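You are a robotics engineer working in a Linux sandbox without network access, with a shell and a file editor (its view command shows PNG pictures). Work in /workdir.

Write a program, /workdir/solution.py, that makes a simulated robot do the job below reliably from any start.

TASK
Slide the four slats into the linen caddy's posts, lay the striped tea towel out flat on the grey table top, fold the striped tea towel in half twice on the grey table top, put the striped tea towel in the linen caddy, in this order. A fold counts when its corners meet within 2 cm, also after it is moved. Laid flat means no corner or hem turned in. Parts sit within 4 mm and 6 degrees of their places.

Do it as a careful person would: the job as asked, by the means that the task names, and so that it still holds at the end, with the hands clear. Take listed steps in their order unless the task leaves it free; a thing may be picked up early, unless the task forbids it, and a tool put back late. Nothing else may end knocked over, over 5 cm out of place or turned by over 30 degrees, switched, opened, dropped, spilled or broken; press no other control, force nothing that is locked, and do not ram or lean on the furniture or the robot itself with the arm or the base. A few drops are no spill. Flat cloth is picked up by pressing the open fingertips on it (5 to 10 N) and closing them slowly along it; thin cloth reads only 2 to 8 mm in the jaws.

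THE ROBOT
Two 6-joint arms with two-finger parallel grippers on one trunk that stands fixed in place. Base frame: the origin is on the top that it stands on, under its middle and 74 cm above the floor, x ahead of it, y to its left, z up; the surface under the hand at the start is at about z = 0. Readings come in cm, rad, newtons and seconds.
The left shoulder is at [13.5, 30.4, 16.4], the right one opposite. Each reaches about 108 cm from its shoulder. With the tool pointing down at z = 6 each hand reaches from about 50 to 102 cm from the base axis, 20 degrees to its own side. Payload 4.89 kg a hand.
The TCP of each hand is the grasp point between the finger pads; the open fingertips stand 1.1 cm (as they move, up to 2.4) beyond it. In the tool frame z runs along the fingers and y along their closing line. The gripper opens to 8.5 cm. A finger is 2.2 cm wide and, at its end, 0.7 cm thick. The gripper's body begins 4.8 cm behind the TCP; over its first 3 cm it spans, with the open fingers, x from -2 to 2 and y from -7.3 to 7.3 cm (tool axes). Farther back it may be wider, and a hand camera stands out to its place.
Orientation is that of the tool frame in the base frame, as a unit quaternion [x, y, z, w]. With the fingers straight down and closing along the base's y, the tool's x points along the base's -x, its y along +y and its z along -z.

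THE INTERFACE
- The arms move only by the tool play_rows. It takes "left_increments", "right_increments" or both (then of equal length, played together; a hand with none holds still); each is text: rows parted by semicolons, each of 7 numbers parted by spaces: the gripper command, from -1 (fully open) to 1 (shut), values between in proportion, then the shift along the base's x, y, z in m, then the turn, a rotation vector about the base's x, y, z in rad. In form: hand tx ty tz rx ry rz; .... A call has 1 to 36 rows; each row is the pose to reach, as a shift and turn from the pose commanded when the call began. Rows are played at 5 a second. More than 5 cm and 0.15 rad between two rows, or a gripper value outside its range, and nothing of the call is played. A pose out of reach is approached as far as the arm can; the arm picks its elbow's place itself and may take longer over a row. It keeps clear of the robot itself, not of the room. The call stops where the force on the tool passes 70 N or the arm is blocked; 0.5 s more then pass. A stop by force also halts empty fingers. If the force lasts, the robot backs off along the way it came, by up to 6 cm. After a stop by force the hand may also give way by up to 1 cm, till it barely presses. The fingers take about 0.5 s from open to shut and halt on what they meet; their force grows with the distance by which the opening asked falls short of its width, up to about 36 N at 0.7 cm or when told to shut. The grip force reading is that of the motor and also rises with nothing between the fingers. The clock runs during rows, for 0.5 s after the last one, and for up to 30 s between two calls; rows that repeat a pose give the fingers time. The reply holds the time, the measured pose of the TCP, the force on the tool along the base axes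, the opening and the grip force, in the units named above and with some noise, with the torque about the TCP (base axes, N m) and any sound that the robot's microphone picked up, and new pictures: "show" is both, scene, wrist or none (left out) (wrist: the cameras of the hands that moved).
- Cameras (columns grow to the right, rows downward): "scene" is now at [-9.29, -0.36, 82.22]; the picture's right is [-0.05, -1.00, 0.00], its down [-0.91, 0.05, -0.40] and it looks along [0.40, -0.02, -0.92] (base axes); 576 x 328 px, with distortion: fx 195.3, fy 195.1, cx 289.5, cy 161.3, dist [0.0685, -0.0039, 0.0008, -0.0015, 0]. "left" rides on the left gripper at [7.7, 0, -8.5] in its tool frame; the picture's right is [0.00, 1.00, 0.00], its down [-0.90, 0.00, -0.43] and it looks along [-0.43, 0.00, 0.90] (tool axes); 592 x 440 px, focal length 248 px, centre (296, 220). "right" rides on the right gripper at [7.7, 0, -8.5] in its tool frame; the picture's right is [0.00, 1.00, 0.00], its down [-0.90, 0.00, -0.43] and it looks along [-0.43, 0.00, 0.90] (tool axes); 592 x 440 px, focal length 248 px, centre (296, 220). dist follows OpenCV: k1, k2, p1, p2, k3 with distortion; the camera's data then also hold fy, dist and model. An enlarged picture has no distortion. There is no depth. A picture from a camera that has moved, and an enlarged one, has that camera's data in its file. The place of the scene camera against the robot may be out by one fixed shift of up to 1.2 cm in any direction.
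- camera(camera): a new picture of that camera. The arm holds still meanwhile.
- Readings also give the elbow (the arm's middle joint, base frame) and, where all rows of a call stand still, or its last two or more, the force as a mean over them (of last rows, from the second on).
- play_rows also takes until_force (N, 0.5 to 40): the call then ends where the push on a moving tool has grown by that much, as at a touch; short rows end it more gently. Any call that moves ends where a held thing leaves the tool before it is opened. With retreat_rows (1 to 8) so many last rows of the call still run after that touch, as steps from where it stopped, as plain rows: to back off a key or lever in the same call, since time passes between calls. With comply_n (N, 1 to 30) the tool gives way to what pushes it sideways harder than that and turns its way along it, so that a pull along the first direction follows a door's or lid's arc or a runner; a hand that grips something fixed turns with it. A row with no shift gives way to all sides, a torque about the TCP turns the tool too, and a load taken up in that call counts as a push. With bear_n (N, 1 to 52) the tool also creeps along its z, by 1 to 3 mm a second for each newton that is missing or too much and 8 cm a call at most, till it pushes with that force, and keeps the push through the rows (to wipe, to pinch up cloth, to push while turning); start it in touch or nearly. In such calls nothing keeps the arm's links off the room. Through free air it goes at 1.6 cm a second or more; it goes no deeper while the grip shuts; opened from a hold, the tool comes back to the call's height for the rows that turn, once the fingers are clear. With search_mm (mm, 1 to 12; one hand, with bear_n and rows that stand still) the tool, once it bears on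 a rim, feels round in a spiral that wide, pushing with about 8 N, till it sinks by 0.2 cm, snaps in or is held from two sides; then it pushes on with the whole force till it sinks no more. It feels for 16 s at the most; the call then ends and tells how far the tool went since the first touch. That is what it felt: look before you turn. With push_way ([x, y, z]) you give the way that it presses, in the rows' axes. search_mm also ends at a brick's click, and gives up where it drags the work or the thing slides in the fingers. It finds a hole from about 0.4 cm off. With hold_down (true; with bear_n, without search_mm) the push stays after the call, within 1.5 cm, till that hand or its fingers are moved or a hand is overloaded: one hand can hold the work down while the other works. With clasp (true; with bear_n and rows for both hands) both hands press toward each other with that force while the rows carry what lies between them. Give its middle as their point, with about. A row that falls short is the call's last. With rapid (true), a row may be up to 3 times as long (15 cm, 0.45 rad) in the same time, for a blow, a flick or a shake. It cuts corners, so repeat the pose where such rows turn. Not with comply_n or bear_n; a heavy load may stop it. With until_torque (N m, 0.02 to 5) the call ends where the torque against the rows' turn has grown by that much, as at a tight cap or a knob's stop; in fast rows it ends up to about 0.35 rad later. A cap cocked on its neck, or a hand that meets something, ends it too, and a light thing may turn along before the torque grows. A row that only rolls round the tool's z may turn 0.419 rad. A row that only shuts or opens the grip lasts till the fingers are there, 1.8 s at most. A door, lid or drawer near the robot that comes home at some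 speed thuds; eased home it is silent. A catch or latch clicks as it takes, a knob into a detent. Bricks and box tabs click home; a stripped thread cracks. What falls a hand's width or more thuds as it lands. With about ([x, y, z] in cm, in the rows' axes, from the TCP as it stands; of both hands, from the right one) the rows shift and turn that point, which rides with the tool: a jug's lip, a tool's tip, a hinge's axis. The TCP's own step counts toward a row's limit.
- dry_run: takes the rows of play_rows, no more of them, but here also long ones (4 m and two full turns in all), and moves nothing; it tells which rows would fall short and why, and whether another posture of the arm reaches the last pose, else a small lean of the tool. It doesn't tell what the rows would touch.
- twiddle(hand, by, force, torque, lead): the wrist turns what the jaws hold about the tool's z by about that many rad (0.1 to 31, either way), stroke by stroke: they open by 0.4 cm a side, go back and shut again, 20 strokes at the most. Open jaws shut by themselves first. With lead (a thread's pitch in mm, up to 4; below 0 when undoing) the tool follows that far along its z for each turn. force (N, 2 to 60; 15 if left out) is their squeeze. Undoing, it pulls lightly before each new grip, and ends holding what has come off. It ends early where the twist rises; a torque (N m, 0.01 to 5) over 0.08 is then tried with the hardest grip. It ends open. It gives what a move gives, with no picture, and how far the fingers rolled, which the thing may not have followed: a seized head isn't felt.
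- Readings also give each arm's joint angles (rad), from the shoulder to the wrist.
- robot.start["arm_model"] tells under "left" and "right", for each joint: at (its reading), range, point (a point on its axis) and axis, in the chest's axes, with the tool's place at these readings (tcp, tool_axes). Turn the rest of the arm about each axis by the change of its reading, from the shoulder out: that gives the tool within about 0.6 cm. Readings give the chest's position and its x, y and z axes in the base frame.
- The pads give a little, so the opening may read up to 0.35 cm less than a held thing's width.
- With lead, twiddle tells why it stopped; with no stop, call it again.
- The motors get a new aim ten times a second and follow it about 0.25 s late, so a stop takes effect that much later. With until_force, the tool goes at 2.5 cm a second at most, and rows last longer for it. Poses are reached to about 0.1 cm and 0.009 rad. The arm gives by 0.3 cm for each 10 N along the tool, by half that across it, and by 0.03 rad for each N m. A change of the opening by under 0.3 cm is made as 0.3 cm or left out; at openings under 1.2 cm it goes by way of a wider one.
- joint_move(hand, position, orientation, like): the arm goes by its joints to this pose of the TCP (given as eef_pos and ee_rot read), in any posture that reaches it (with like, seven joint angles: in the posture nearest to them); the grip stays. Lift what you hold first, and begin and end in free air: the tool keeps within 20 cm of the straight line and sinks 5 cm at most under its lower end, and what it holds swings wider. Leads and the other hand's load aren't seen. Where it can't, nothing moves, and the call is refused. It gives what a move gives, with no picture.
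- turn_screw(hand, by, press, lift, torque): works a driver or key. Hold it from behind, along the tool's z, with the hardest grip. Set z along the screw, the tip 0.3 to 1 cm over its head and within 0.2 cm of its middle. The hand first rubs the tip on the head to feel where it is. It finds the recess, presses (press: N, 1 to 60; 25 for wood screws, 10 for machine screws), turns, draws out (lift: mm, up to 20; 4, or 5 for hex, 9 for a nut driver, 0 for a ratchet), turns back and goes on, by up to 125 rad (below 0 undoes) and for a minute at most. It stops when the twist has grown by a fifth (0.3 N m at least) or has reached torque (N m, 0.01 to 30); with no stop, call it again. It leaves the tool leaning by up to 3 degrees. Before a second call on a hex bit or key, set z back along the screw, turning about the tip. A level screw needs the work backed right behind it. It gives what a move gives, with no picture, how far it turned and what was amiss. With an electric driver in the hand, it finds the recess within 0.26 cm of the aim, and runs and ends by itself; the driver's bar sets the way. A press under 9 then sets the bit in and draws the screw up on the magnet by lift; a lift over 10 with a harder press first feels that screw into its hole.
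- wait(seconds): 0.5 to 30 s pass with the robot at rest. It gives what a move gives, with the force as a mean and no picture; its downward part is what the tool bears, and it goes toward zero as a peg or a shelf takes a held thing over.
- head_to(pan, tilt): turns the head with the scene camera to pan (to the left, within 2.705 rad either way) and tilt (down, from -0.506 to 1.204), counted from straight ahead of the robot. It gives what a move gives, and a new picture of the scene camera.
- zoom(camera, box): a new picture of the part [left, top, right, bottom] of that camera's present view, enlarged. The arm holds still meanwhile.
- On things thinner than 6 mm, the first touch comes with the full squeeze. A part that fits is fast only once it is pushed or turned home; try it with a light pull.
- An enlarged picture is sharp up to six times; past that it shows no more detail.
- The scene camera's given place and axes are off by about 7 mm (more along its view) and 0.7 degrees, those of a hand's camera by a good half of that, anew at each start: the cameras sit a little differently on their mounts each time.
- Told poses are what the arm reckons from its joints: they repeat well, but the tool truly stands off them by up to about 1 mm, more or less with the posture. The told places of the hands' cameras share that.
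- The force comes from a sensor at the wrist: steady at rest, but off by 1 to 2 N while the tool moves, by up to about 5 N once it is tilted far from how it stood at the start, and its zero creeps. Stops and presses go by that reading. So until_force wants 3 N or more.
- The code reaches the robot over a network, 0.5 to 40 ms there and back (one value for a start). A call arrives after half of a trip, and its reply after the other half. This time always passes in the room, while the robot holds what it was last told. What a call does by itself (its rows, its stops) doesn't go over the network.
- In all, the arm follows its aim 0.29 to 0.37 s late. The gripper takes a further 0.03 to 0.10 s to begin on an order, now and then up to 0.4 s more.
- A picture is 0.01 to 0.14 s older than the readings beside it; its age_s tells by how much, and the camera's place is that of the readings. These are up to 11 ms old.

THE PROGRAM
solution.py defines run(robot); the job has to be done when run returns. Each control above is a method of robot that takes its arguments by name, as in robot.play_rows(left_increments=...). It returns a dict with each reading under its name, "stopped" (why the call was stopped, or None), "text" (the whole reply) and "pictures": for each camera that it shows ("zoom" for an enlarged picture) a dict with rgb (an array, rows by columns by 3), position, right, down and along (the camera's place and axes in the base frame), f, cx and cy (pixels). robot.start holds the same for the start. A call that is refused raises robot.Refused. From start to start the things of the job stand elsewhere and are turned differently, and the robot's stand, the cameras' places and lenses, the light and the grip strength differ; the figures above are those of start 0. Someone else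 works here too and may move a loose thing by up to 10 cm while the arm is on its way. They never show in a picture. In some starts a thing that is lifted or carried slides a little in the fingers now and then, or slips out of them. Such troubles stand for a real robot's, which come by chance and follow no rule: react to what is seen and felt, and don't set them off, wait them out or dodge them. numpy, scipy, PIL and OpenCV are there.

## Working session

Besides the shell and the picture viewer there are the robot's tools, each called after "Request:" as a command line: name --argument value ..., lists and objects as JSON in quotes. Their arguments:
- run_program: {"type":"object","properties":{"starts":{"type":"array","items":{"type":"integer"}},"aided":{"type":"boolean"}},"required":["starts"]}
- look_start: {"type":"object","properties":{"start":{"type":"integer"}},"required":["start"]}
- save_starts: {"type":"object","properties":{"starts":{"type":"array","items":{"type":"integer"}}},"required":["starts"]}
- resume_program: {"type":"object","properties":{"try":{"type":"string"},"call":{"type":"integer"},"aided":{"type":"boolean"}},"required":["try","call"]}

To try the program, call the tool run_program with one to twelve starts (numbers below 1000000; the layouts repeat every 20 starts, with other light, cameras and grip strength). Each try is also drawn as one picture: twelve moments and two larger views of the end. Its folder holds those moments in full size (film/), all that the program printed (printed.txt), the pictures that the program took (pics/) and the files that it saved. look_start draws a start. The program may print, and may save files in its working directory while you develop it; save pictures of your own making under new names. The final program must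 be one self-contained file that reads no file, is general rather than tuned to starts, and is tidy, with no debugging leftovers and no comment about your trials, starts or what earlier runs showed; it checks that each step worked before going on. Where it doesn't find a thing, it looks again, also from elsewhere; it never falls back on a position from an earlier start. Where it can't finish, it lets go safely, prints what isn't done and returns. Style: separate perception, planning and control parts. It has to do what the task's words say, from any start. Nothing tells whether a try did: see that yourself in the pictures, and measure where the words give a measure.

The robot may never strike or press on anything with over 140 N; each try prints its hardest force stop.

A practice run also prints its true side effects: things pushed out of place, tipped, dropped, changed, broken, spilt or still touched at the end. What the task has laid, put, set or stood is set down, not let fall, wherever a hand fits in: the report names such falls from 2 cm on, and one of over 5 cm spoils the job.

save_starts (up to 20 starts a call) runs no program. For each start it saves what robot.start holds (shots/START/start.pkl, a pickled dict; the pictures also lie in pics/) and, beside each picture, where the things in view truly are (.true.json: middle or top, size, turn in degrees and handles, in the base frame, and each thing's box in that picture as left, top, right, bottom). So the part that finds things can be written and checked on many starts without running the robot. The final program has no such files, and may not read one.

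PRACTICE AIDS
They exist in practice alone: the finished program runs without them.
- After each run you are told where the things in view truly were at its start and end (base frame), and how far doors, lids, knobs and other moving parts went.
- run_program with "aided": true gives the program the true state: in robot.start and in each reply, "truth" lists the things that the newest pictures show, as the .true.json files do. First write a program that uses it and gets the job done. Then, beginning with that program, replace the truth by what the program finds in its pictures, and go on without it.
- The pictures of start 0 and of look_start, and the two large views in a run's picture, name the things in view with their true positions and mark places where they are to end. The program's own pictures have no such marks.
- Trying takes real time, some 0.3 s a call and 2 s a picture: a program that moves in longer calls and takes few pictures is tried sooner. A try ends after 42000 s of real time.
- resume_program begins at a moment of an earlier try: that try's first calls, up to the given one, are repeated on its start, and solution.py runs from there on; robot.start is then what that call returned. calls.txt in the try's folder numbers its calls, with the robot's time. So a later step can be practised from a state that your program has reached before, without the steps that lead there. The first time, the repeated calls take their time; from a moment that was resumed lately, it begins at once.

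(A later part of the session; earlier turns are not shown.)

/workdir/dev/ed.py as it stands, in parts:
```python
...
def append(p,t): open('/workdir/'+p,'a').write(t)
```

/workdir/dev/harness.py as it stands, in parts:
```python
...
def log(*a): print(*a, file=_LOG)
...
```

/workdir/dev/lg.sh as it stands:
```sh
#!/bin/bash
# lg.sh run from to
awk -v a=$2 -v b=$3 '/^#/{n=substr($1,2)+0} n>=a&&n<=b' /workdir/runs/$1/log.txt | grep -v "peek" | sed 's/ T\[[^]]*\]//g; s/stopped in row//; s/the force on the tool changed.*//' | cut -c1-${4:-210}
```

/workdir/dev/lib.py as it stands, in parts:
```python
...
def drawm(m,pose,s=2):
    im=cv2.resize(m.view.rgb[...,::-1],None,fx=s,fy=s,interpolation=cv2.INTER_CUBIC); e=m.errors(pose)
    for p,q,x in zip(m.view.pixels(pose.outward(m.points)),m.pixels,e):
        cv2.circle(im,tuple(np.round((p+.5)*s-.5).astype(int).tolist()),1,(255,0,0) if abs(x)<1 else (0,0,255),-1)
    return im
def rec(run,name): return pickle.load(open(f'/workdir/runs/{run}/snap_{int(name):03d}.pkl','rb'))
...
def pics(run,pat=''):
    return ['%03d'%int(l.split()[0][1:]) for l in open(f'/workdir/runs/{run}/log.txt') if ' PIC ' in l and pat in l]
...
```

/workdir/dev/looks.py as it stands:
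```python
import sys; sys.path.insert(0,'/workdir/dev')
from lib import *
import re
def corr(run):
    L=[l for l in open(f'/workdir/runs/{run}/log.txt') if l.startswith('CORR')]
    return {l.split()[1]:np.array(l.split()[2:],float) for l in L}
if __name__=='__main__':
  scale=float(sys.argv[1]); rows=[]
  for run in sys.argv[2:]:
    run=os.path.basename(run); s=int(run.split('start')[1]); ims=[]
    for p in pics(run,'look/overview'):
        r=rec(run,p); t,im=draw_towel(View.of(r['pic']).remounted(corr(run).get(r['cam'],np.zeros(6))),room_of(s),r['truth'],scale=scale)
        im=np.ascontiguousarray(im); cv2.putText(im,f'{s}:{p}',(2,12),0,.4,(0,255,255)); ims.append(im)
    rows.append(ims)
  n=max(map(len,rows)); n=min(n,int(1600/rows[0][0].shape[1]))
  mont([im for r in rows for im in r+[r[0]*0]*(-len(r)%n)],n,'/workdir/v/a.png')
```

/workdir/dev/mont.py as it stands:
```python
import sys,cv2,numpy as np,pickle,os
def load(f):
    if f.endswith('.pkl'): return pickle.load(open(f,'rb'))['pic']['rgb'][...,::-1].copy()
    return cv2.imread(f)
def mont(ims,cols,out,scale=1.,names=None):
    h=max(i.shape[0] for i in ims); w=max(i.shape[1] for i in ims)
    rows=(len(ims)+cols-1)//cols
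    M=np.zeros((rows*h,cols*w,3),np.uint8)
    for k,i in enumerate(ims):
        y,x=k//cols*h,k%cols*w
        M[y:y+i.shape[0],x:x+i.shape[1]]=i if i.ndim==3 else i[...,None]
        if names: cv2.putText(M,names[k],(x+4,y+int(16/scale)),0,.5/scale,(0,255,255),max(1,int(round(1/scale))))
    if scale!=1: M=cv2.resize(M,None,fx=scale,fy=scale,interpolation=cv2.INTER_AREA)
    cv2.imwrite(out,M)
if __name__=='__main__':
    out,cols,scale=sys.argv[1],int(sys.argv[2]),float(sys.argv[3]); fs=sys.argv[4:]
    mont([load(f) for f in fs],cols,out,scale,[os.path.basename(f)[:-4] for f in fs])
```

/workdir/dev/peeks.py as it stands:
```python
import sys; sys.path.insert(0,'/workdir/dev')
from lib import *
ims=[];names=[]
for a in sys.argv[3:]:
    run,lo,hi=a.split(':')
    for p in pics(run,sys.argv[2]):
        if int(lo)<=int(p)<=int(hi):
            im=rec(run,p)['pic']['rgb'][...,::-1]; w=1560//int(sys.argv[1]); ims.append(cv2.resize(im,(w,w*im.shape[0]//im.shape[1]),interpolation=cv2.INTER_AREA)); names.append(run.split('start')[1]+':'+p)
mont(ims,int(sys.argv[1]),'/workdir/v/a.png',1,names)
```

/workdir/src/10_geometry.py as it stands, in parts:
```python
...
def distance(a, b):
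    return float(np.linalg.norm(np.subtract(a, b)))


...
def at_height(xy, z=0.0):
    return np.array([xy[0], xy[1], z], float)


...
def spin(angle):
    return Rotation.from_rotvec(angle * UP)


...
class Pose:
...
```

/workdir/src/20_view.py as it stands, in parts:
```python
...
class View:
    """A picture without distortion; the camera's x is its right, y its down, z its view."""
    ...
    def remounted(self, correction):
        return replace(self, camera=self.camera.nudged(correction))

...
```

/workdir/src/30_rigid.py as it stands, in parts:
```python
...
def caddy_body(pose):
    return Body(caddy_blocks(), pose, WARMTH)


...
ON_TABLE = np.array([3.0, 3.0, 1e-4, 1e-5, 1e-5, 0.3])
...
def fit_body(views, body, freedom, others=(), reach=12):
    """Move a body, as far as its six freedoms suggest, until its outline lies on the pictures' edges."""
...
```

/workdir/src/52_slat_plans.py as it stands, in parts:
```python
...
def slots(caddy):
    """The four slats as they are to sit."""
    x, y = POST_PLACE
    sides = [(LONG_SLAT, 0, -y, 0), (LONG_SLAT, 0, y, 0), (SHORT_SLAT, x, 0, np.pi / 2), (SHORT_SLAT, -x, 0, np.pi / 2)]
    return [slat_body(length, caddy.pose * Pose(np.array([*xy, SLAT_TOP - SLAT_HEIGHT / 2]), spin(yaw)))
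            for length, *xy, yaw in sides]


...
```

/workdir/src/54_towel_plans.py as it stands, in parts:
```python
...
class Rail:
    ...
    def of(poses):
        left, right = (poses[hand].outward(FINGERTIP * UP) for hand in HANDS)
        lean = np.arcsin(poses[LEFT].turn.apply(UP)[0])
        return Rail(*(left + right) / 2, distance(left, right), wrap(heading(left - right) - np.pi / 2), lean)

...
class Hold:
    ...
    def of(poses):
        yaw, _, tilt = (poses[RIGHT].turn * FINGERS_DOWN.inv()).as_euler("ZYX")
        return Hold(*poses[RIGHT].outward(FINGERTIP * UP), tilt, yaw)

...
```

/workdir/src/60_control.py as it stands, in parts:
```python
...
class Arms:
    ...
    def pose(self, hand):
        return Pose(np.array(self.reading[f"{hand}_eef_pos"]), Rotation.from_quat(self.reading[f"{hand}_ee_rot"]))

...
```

```bash
cd /workdir && python3 dev/looks.py 0.4 runs/059_start86 runs/059_start88 runs/059_start94 runs/059_start91 runs/059_start85
```

```text
(no output)
```

View /workdir/v/a.png

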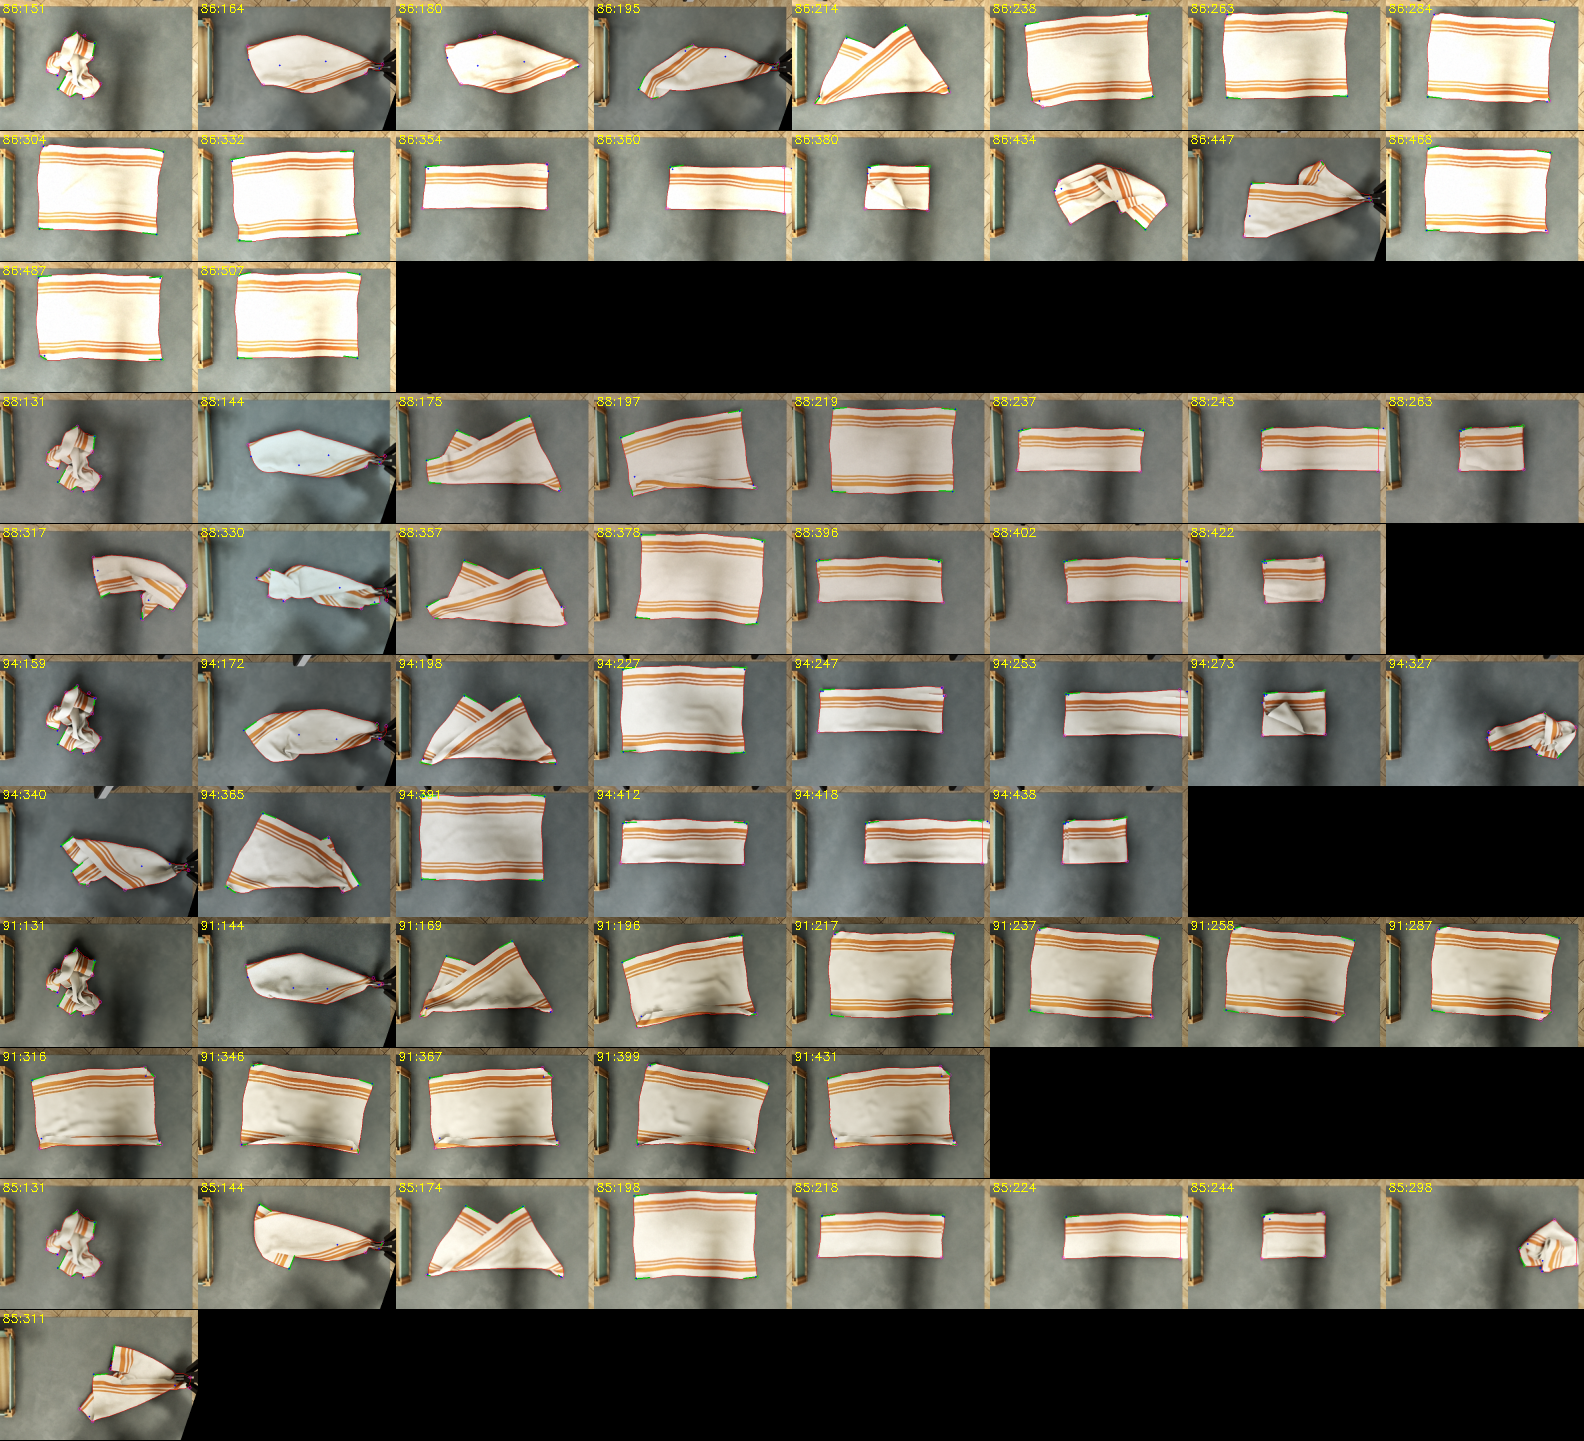

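```bash
cd /workdir && bash dev/lg.sh 059_start85 311 333 230 | grep -v "touch\|^  NOTE.*force stops" | cut -c1-260 | tail -22; echo; tail -12 runs/059_start91/log.txt | sed 's/ T\[[^]]*\]//g'| cut -c1-260; echo; grep -n "89 N" runs/059_start93/log.txt | head -1 | cut -c1-30
```

```text
#316 t=624.4 go/spread/lay_out/move/complete | l [47.99, -17.89, 38.41] y-90.0 F[0.7, 0.4, 0.2] op0.2 | r [47.97, -45.0, 38.33] y89.8 F[-0.1, 1.1, 0.1] op0.16 
#317 t=625.4 go/spread/lay_out/tighten/rest | l [48.0, -17.89, 38.41] y-90.0 F[0.6, 0.5, 0.3] op0.2 | r [47.97, -45.0, 38.34] y89.8 F[-0.1, 1.0, 0.1] op0.16 
#318 t=626.4 go/spread/lay_out/tighten/carry/lead/complete | l [47.97, -17.55, 38.39] y-90.0 F[0.5, 0.7, 0.4] op0.2 | r [48.01, -45.31, 38.35] y89.8 F[-0.7, 1.0, -0.1] op0.16 
#319 t=627.2 go/spread/lay_out/tighten/carry/lead/complete | l [47.98, -17.12, 38.36] y-90.0 F[0.8, 0.3, 0.0] op0.2 | r [47.98, -45.76, 38.39] y89.8 F[-0.5, 0.8, 0.2] op0.16 
#320 t=628.1 go/spread/lay_out/tighten/carry/lead/complete | l [47.97, -16.68, 38.35] y-90.0 F[0.6, 0.7, 0.7] op0.2 | r [48.01, -46.15, 38.37] y89.8 F[-0.1, 1.6, 0.3] op0.16 
#321 t=629.0 go/spread/lay_out/tighten/carry/lead/complete | l [47.93, -16.41, 38.34] y-90.0 F[0.8, -2.1, 0.9] op0.16 | r [47.97, -46.53, 38.36] y89.8 F[-0.1, 3.0, 0.5] op0.16 
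  > tighten 30.387 (0.0s)
#322 t=630.0 go/spread/lay_out/carry/lead/complete | l [47.98, -16.72, 38.31] y-90.0 F[0.6, 0.8, 0.5] op0.16 | r [47.96, -46.2, 38.34] y89.8 F[-0.3, 1.0, 0.3] op0.16 
#323 t=633.0 go/spread/lay_out/shake | l [47.99, -16.7, 38.39] y-90.0 F[0.6, 0.2, 0.1] op0.16 | r [47.95, -46.15, 38.38] y89.8 F[-0.3, 1.4, 0.2] op0.16 
#324 t=635.0 go/spread/lay_out/shake/rest | l [47.99, -16.7, 38.38] y-90.0 F[0.5, 0.3, 0.2] op0.16 | r [47.99, -46.15, 38.37] y89.8 F[-0.6, 1.1, 0.8] op0.16 
#325 t=637.9 go/spread/lay_out/carry/lead/complete | l [68.65, -16.53, 33.19] y-89.8 F[0.4, 0.7, -0.2] op0.16 | r [68.7, -46.33, 33.18] y89.8 F[-0.5, 1.6, 1.2] op0.16 
#326 t=638.9 go/spread/lay_out/rest | l [68.63, -16.54, 33.18] y-89.8 F[0.4, 0.5, -0.2] op0.16 | r [68.68, -46.35, 33.19] y89.8 F[-0.5, 1.8, 1.1] op0.16 
#327 t=645.3 go/spread/lay_out/carry/lead/complete | l [35.37, -27.57, 3.14] y-90.0 F[2.1, 1.1, 6.3] op0.16 | r [35.31, -57.35, 2.86] y90.0 F[-0.1, 1.0, 1.0] op0.16 
#328 t=647.4 go/spread/lay_out/stroke_off/grip | l [35.37, -27.56, 3.2] y-90.0 F[0.6, 0.6, 0.2] op3.56 | r [35.32, -57.33, 2.85] y90.2 F[-0.6, 0.5, 0.5] op3.56 
#329 t=649.9 go/spread/lay_out/stroke_off/lead/complete | l [30.78, -27.54, 6.41] y-90.0 F[1.1, 1.1, 1.2] op3.56 | r [30.77, -57.34, 6.37] y90.2 F[-0.8, 1.2, 0.7] op3.56 
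#330 t=650.9 /spread/timed/look/overview/travel/move/complete | l [30.8, -27.52, 7.45] y-90.0 F[1.2, 1.1, 1.7] op8.52 | r [30.76, -57.34, 7.41] y90.0 F[0.3, 1.2, 0.6] op8.52 STOP  3 (left hand): the arm was blocked (arm near the o
  NOTE left hand out of reach, approached as far as the arm can: row 3 (row 3: the arm would meet the other arm; short by 1.6 cm and 0.0 rad) stops so far: 1
SETBACK  3 (left hand): the arm was blocked (arm near the other arm); the commanded pose is now the measured one
#331 t=652.2 go/let_go/grip | l [30.8, -27.54, 7.32] y-90.0 F[1.1, 0.7, 1.3] op3.6 
  NOTE stops so far: 1
#332 t=653.5 go/let_go/travel/move/complete | l [30.8, -27.53, 11.36] y-90.0 F[1.0, 0.4, -0.1] op3.6 
  NOTE left hand out of reach, approached as far as the arm can: row 3 (row 3: the arm would meet the other arm; short by 1.5 cm and 0.0 rad) stops so far: 1

#447 t=963.1 go/spread/let_go/trail/travel/move/complete | r [47.75, -42.01, 29.91] y-0.5 F[-0.1, -0.4, -0.5] op3.65 
#448 t=969.1 go/spread/let_go/trail/move/complete | l [31.13, -10.7, 57.47] y90.5 F[0.1, -1.0, -2.1] op0.23 
#449 t=972.2 go/spread/let_go/trail/shake | l [31.09, -10.68, 57.44] y90.5 F[-0.3, -0.2, -1.5] op0.23 
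#450 t=974.2 go/spread/let_go/trail/shake/rest | l [31.14, -10.66, 57.43] y90.5 F[-0.3, 0.1, -1.9] op0.23 | r [47.75, -41.97, 29.91] y-0.5 F[0.5, -0.1, -0.2] op3.65 
#451 t=978.7 go/spread/let_go/trail/move/complete | l [43.31, -34.26, 6.21] y90.5 F[0.2, -0.2, -1.5] op0.23 
  NOTE left hand out of reach, approached as far as the arm can: row 19 (row 19: the arm would meet the other arm; short by 1.1 cm and 0.0 rad)
SETBACK a pose is out of reach
#452 t=979.6 go/let_go/grip | r [47.75, -41.97, 29.91] y-0.5 F[0.6, -0.4, -0.2] op3.65 
#453 t=980.5 go/let_go/travel/move/complete | r [47.75, -41.97, 29.91] y-0.5 F[0.6, -0.5, -0.1] op3.65 
#454 t=981.4 go/let_go/trail/travel/move/complete | r [47.75, -41.97, 29.91] y-0.5 F[0.4, -0.1, -0.1] op3.65 
#455 t=982.2 go/let_go/trail/move/complete | l [43.33, -34.27, 6.3] y90.5 F[0.2, -1.1, -2.2] op0.23 
  NOTE left hand out of reach, approached as far as the arm can: row 1 (row 1: the arm would meet the other arm; short by 0.7 cm and 0.0 rad)

206:#204 t=287.0 in/measure/se
```

```bash
cd /workdir && bash dev/lg.sh 059_start93 186 207 260 | grep -v "^  NOTE.*stops" | cut -c1-250; python3 dev/peeks.py 4 '' 059_start93:190:206
```

```text
#186 PIC left go/fit_all/advance/approach/look ([[32.4, -29.8, 0.1], [35.9, -20.3, 0.1], [41.0, -20.1, 0.1], [53.1, -34.0, 0.1]], 0.21, 6.2)
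#187 t=259.1 go/fit_all/advance/pick/move/complete | l [64.37, 7.0, 9.02] y-93.4 F[-0.4, -1.0, 1.7] op2.2 
#188 t=261.6 go/fit_all/advance/pick/push | l [63.76, 6.42, 4.6] y-93.4 F[-0.5, -0.7, 1.2] op2.2 
#189 t=262.6 go/fit_all/advance/pick/grip | l [63.81, 6.42, 4.6] y-93.5 F[0.1, -0.8, 1.7] op0.65 
#190 t=264.4 go/fit_all/advance/pick/carry/move/complete | l [63.81, 6.35, 13.36] y-93.4 F[-0.6, -0.5, -5.3] op0.65 
#191 t=265.8 go/fit_all/advance/slide_in/carry/move/complete | l [60.28, 6.31, 12.17] y-90.4 F[0.1, -0.3, -4.8] op0.65 
#192 PIC left go/fit_all/advance/slide_in/look ([[32.4, -29.8, 0.1], [35.9, -20.3, 0.1], [41.0, -20.1, 0.1], [53.1, -34.0, 0.1]], 0.21, 6.2)
#193 t=269.9 /slide_in/measure/view_from/travel/move/complete | l [54.16, 6.52, 31.76] y-0.2 F[-0.6, -0.4, -5.6] op0.65 | r [47.99, -41.99, 29.99] y-0.1 F[-0.3, 0.3, 0.6] op2.15 
#194 t=270.9 /fit_all/advance/slide_in/measure/view_from/rest | l [54.18, 6.51, 31.77] y-0.2 F[-1.1, 0.2, -5.1] op0.65 | r [47.99, -41.99, 29.99] y-0.1 F[-0.3, 0.6, 0.3] op2.15 
#195 PIC left /fit_all/advance/slide_in/measure/view_from/look ([[32.4, -29.8, 0.1], [35.9, -20.3, 0.1], [41.0, -20.1, 0.1], [53.1, -34.0, 0.1]], 0.21, 6.2)
#196 t=274.5 _in/measure/search/overview/travel/move/complete | l [57.95, 30.03, 35.97] y-0.2 F[-0.5, -0.6, -5.0] op0.65 | r [58.0, -11.9, 35.99] y-0.1 F[-0.6, -0.3, 0.4] op2.15 
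#197 PIC scene ll/advance/slide_in/measure/search/overview/look ([[32.4, -29.8, 0.1], [35.9, -20.3, 0.1], [41.0, -20.1, 0.1], [53.1, -34.0, 0.1]], 0.21, 6.2)
#198 t=277.9 in/measure/search/view_from/travel/move/complete | l [49.43, 10.03, 36.7] y-0.3 F[0.4, 0.0, -5.8] op0.65 | r [47.98, -41.96, 29.99] y-0.1 F[0.0, 0.4, 0.1] op2.15 
#199 t=278.9 l/advance/slide_in/measure/search/view_from/rest | l [49.43, 10.06, 36.71] y-0.3 F[0.3, 0.2, -5.3] op0.65 | r [47.99, -41.97, 29.97] y-0.1 F[-0.3, 0.2, -0.2] op2.15 
#200 PIC left l/advance/slide_in/measure/search/view_from/look ([[32.4, -29.8, 0.1], [35.9, -20.3, 0.1], [41.0, -20.1, 0.1], [53.1, -34.0, 0.1]], 0.21, 6.2)
#201 t=281.9 in/measure/search/view_from/travel/move/complete | l [49.46, 35.05, 36.75] y0.2 F[-0.1, -0.8, -5.6] op0.65 | r [47.99, -41.96, 29.98] y-0.1 F[-0.3, 0.3, 0.0] op2.15 
#202 t=282.9 l/advance/slide_in/measure/search/view_from/rest | l [49.48, 35.02, 36.74] y0.2 F[-0.1, -1.0, -5.7] op0.65 | r [47.99, -41.97, 29.98] y-0.1 F[-0.1, 0.6, -0.1] op2.15 
#203 PIC left l/advance/slide_in/measure/search/view_from/look ([[32.4, -29.8, 0.1], [35.9, -20.3, 0.1], [41.0, -20.1, 0.1], [53.1, -34.0, 0.1]], 0.21, 6.2)
#204 t=287.0 in/measure/search/view_from/travel/move/complete | l [50.0, -9.83, 36.65] y-1.1 F[-1.0, -2.0, -3.4] op0.6 | r [47.97, -43.59, 30.15] y0.9 F[0.2, -0.9, 0.0] op2.15 STOP  15 (left hand): the force on the tool passed its limit at 89 N (the 
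#205 t=287.8 go/fit_all/let_go/travel/move/complete | r [48.04, -42.01, 30.03] y-0.1 F[-0.5, 0.0, -0.1] op2.15 
#206 t=291.1 /fit_all/let_go/set_on_floor/carry/move/complete | l [49.35, 6.59, 12.18] y31.1 F[-1.3, -0.9, 0.3] op0.6 
#207 t=296.1 go/fit_all/let_go/set_on_floor/push | l [49.34, 6.6, 4.3] y31.6 F[-0.6, -0.8, 0.0] op0.6 STOP  22 (left hand): 
```

View /workdir/v/a.png

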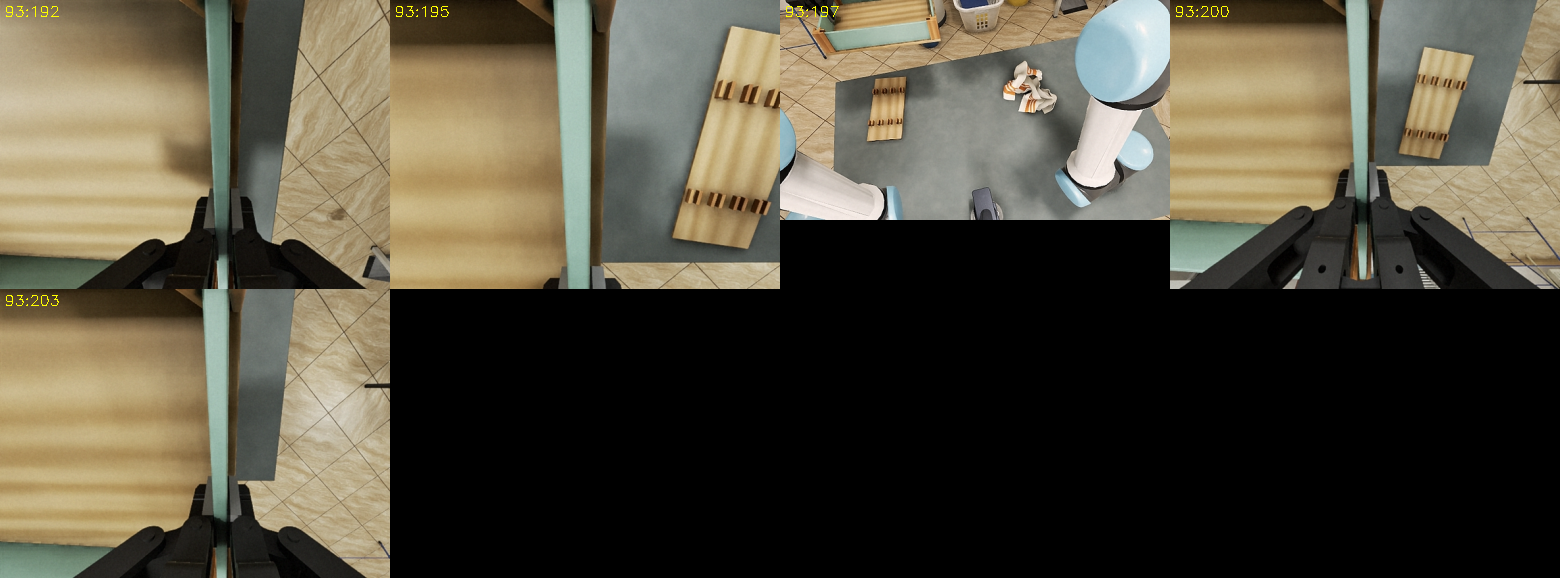

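```bash
cd /workdir && cat > dev/slatlog.py <<'E'
from lib import *
run=sys.argv[1]; last=None
for p in pics(run):
    if not int(sys.argv[2])<=int(p)<=int(sys.argv[3]): continue
    r=rec(run,p); T=r['truth']
    s=[(t['name'][0],t['centre'],t['yaw'])+tuple(v for k,v in t.items() if 'tilt' in k or 'lean' in k) for t in T if 'green' in t['name'] or (t['name']=='linen caddy' and 'centre' in t)]
    print(p,r['who'][-40:],[x for x in s if not last or x not in last]); last=(last or [])+s
E
cd dev; python3 slatlog.py 059_start93 30 190 | cut -c1-230; cd ..; bash dev/lg.sh 059_start93 110 186 260 | grep "slide_in\|pick/" | grep -v PIC | sed 's/go\/fit_all\/advance//; s/move\/complete//' | cut -c1-130
```

```text
030 stock/check_slats/measure/view_from/look [('l', [49.4, 6.6, 3.2], 89.0, 0), ('l', [48.6, 23.6, 3.3], 171.0, 0), ('s', [49.1, 27.0, 3.3], 171.0, 0), ('s', [49.6, 30.4, 3.3], 171.0, 0), ('l', [50.1, 33.7, 3.3], 171.0, 0)]
032 go/fit_all/take_stock/overview/look []
035 it_all/take_stock/inspect/view_from/look []
038 it_all/take_stock/inspect/view_from/look []
041 it_all/take_stock/inspect/view_from/look []
043 go/fit_all/advance/approach/look []
049 go/fit_all/advance/slide_in/look [('l', [49.2, -1.5, 10.7], 179.0, 0), ('s', [49.1, 26.9, 3.3], 171.0, 0), ('s', [49.6, 30.3, 3.3], 171.0, 0), ('l', [50.1, 33.6, 3.3], 171.0, 0)]
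062 stock/check_slats/measure/view_from/look [('l', [49.2, -4.4, 3.3], 179.0, 0)]
063 go/fit_all/take_stock/check_slats/look []
065 go/fit_all/advance/approach/look []
071 go/fit_all/advance/slide_in/look [('s', [60.3, 6.3, 10.7], 89.0, 0)]
084 stock/check_slats/measure/view_from/look [('s', [63.3, 6.2, 3.3], 89.0, 0)]
085 go/fit_all/take_stock/check_slats/look []
088 it_all/take_stock/inspect/view_from/look []
091 it_all/take_stock/inspect/view_from/look []
094 it_all/take_stock/inspect/view_from/look []
096 go/fit_all/advance/approach/look []
102 go/fit_all/advance/slide_in/look [('s', [38.4, 6.5, 10.6], 89.0, 0)]
133 stock/check_slats/measure/view_from/look [('l', [49.4, 6.5, 3.2], 89.0, 0), ('l', [49.2, -4.5, 3.3], 179.0, 0), ('s', [35.4, 6.5, 3.3], 89.0, 0)]
134 go/fit_all/take_stock/check_slats/look []
137 it_all/take_stock/inspect/view_from/look []
140 it_all/take_stock/inspect/view_from/look []
143 it_all/take_stock/inspect/view_from/look []
145 go/fit_all/take_stock/overview/look []
148 it_all/take_stock/inspect/view_from/look []
151 it_all/take_stock/inspect/view_from/look []
154 it_all/take_stock/inspect/view_from/look []
156 go/fit_all/advance/approach/look []
162 go/fit_all/advance/slide_in/look [('l', [49.4, 14.4, 10.7], 179.0, 0)]
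175 stock/check_slats/measure/view_from/look [('l', [49.4, 17.4, 3.3], 179.0, 0)]
178 it_all/take_stock/inspect/view_from/look []
181 it_all/take_stock/inspect/view_from/look []
184 it_all/take_stock/inspect/view_from/look []
186 go/fit_all/advance/approach/look []
#110 t=159.4 dvance/slide_in/find_grooves/shift/ | l [35.45, 6.66, 9.86] y-90.9 F[0.5, 0.0, 0.4] op0.6 
#111 t=160.3 _all/advance/slide_in/find_grooves/ | l [35.43, 6.69, 10.75] y-90.9 F[0.1, -0.8, -0.5] op0.6 
#112 t=161.1 advance/slide_in/find_grooves/trim/ | l [35.6, 6.61, 10.72] y-90.4 F[-0.1, -0.5, 0.4] op0.6 
#113 t=161.9 advance/slide_in/find_grooves/trim/ | l [35.48, 6.77, 10.64] y-90.9 F[0.3, -1.0, 0.4] op0.6 
#114 t=162.7 advance/slide_in/find_grooves/trim/ | l [35.49, 6.66, 10.75] y-90.9 F[0.0, -0.4, 0.6] op0.6 
#115 t=164.6 /slide_in/find_grooves/push | l [35.54, 6.63, 9.85] y-90.9 F[-0.4, -0.1, 0.3] op0.6 STOP  7 (left hand): 
#116 t=165.4 dvance/slide_in/find_grooves/shift/ | l [35.56, 6.63, 10.04] y-90.9 F[-0.2, -0.2, -0.1] op0.6 
#117 t=166.3 _all/advance/slide_in/find_grooves/ | l [35.33, 6.67, 10.61] y-90.9 F[0.0, 0.0, 0.1] op0.6 
#118 t=167.1 advance/slide_in/find_grooves/trim/ | l [35.36, 6.68, 10.72] y-90.4 F[-0.5, -0.7, -1.0] op0.6 
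#119 t=167.9 advance/slide_in/find_grooves/trim/ | l [35.33, 6.7, 10.68] y-91.0 F[-0.5, 0.2, -0.1] op0.6 
#120 t=168.7 advance/slide_in/find_grooves/trim/ | l [35.46, 6.64, 10.79] y-90.4 F[-0.3, -0.5, -0.3] op0.6 
#121 t=170.9 /slide_in/find_grooves/push | l [35.39, 6.62, 9.55] y-90.5 F[-0.1, 0.3, -0.3] op0.6 STOP  8 (left hand): 
#122 t=171.8 dvance/slide_in/find_grooves/shift/ | l [35.41, 6.6, 9.76] y-90.5 F[-0.2, 0.3, 0.2] op0.6 
#123 t=172.6 _all/advance/slide_in/find_grooves/ | l [35.49, 6.59, 10.76] y-91.0 F[-0.8, -0.2, 0.0] op0.6 
#124 t=173.4 advance/slide_in/find_grooves/trim/ | l [35.4, 6.71, 10.64] y-91.0 F[-0.7, -0.3, 0.6] op0.6 
#125 t=174.2 advance/slide_in/find_grooves/trim/ | l [35.39, 6.72, 10.72] y-91.0 F[-1.1, -0.2, 0.4] op0.6 
#126 t=175.1 advance/slide_in/find_grooves/trim/ | l [35.49, 6.59, 10.71] y-91.0 F[-1.2, 0.0, 0.5] op0.6 
#127 t=177.3 /slide_in/find_grooves/push | l [35.49, 6.58, 9.12] y-90.9 F[-0.7, -0.3, 1.2] op0.6 
#128 t=180.6 /slide_in/push | l [35.48, 6.64, 4.72] y-90.9 F[-0.1, -0.2, 2.0] op0.6 STOP  13 (left hand): 
#129 t=181.7 /slide_in/release/grip | l [35.48, 6.64, 4.71] y-90.9 F[-0.2, -0.2, 1.7] op2.2 
#130 t=183.1 o/fit_all/advance/slide_in/release/ | l [35.47, 6.64, 12.98] y-90.9 F[0.2, -0.2, 1.1] op2.2 
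#157 t=218.7 /pick/ | l [50.16, 33.52, 9.19] y-8.9 F[0.2, 0.0, 1.0] op2.2 
#158 t=221.2 /pick/push | l [50.15, 33.52, 4.7] y-8.9 F[0.2, -0.2, 1.4] op2.2 
#159 t=222.2 /pick/grip | l [50.15, 33.52, 4.71] y-8.9 F[0.0, 0.0, 1.1] op0.6 
#160 t=223.6 /pick/carry/ | l [50.13, 33.5, 12.17] y-8.9 F[-0.7, 0.3, -0.1] op0.6 
#161 t=226.2 /slide_in/carry/ | l [49.46, 14.42, 12.11] y-0.5 F[-0.3, 0.1, -0.9] op0.6 
#163 t=227.6 /slide_in/carry/ | l [49.53, 17.35, 12.1] y-0.5 F[-1.0, -0.9, 0.1] op0.6 
#164 t=229.3 /slide_in/find_grooves/push | l [49.56, 17.39, 10.67] y-0.6 F[-0.7, -0.5, 0.0] op0.6 
#165 t=230.1 _all/advance/slide_in/find_grooves/ | l [49.53, 17.38, 10.77] y-0.6 F[-1.1, -0.8, 0.2] op0.6 
#166 t=230.9 advance/slide_in/find_grooves/trim/ | l [49.45, 17.41, 10.86] y-0.6 F[-0.4, 0.5, 0.9] op0.6 
#167 t=231.7 advance/slide_in/find_grooves/trim/ | l [49.44, 17.48, 10.73] y-0.6 F[0.3, 0.4, 1.4] op0.6 
#168 t=232.6 advance/slide_in/find_grooves/trim/ | l [49.44, 17.4, 10.8] y-0.6 F[-0.3, 0.9, 0.8] op0.6 
#169 t=235.0 /slide_in/find_grooves/push | l [49.44, 17.41, 9.16] y-0.6 F[-0.5, -0.5, 0.8] op0.6 
#170 t=238.4 /slide_in/push | l [49.43, 17.44, 4.69] y-0.6 F[-0.4, 0.6, 2.4] op0.6 STOP  13 (left hand): 
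#171 t=239.4 /slide_in/release/grip | l [49.43, 17.44, 4.69] y-0.6 F[-0.8, 0.4, 1.6] op2.2 
#172 t=240.9 o/fit_all/advance/slide_in/release/ | l [49.41, 17.44, 13.0] y-0.6 F[-0.1, 0.3, 0.6] op2.2 
```

```bash
cd /workdir/dev && cat > t24.py <<'E'
from looks import *
ims=[];A=[]
for f in sorted(glob.glob('/workdir/runs/05[89]*/log.txt')):
  run=f.split('/')[-2]
  for p in pics(run,'check_slats/measure'):
    r=rec(run,p); v=View.of(r['pic']).remounted(corr(run)[r['cam']]); T=r['truth']
    C=[t for t in T if t['name']=='linen caddy'][0]; cad=caddy_body(Pose(at_height(C['centre']),spin(np.radians(C['yaw']-90))))
    fl=[k for k,s in enumerate(slots(cad)) if any('green' in t['name'] and distance(t['centre'],s.pose.place)<0.4 for t in T)]
    if not fl: continue
    cad=fit_body([v],cad,ON_TABLE,[slots(cad)[k] for k in fl]).body
    for k in fl:
        slot=slots(cad)[k]; fit=fit_body([v],slot,ON_TABLE/20,[cad]+[slots(cad)[j] for j in fl if j!=k],5); A.append((fit.agreement,distance(fit.body.pose.place,slot.pose.place)))
        if fit.agreement<0.6 or A[-1][1]>0.25:
            print(run,p,k,np.round(A[-1],2),fit.matches[0].expected); ims.append(cv2.resize(drawm(fit.matches[0],fit.body.pose,1),(390,420)))
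print(len(A)); mont(ims[::max(1,len(ims)//4)][:4],4,'/workdir/v/a.png')
E
python3 t24.py
```

```text
058_start73 106 2 [0.95 0.53] 22
058_start73 137 2 [0.95 0.53] 21
058_start73 179 2 [1.   0.55] 21
058_start73 197 2 [1.   0.55] 21
058_start75 209 3 [1.   0.26] 23
058_start79 110 2 [1.   0.31] 21
058_start79 295 2 [0.75 0.52] 20
059_start86 082 2 [1.   0.25] 21
059_start93 084 2 [1.   0.45] 21
059_start93 133 2 [1.   0.53] 22
059_start93 175 2 [1.   0.49] 22
059_start93 212 1 [0. 0.] 0Traceback (most recent call last):
  File "/workdir/dev/t24.py", line 6, in <module>
    r=rec(run,p); v=View.of(r['pic']).remounted(corr(run)[r['cam']]); T=r['truth']
                                                ~~~~~~~~~^^^^^^^^^^
KeyError: 'scene'
```

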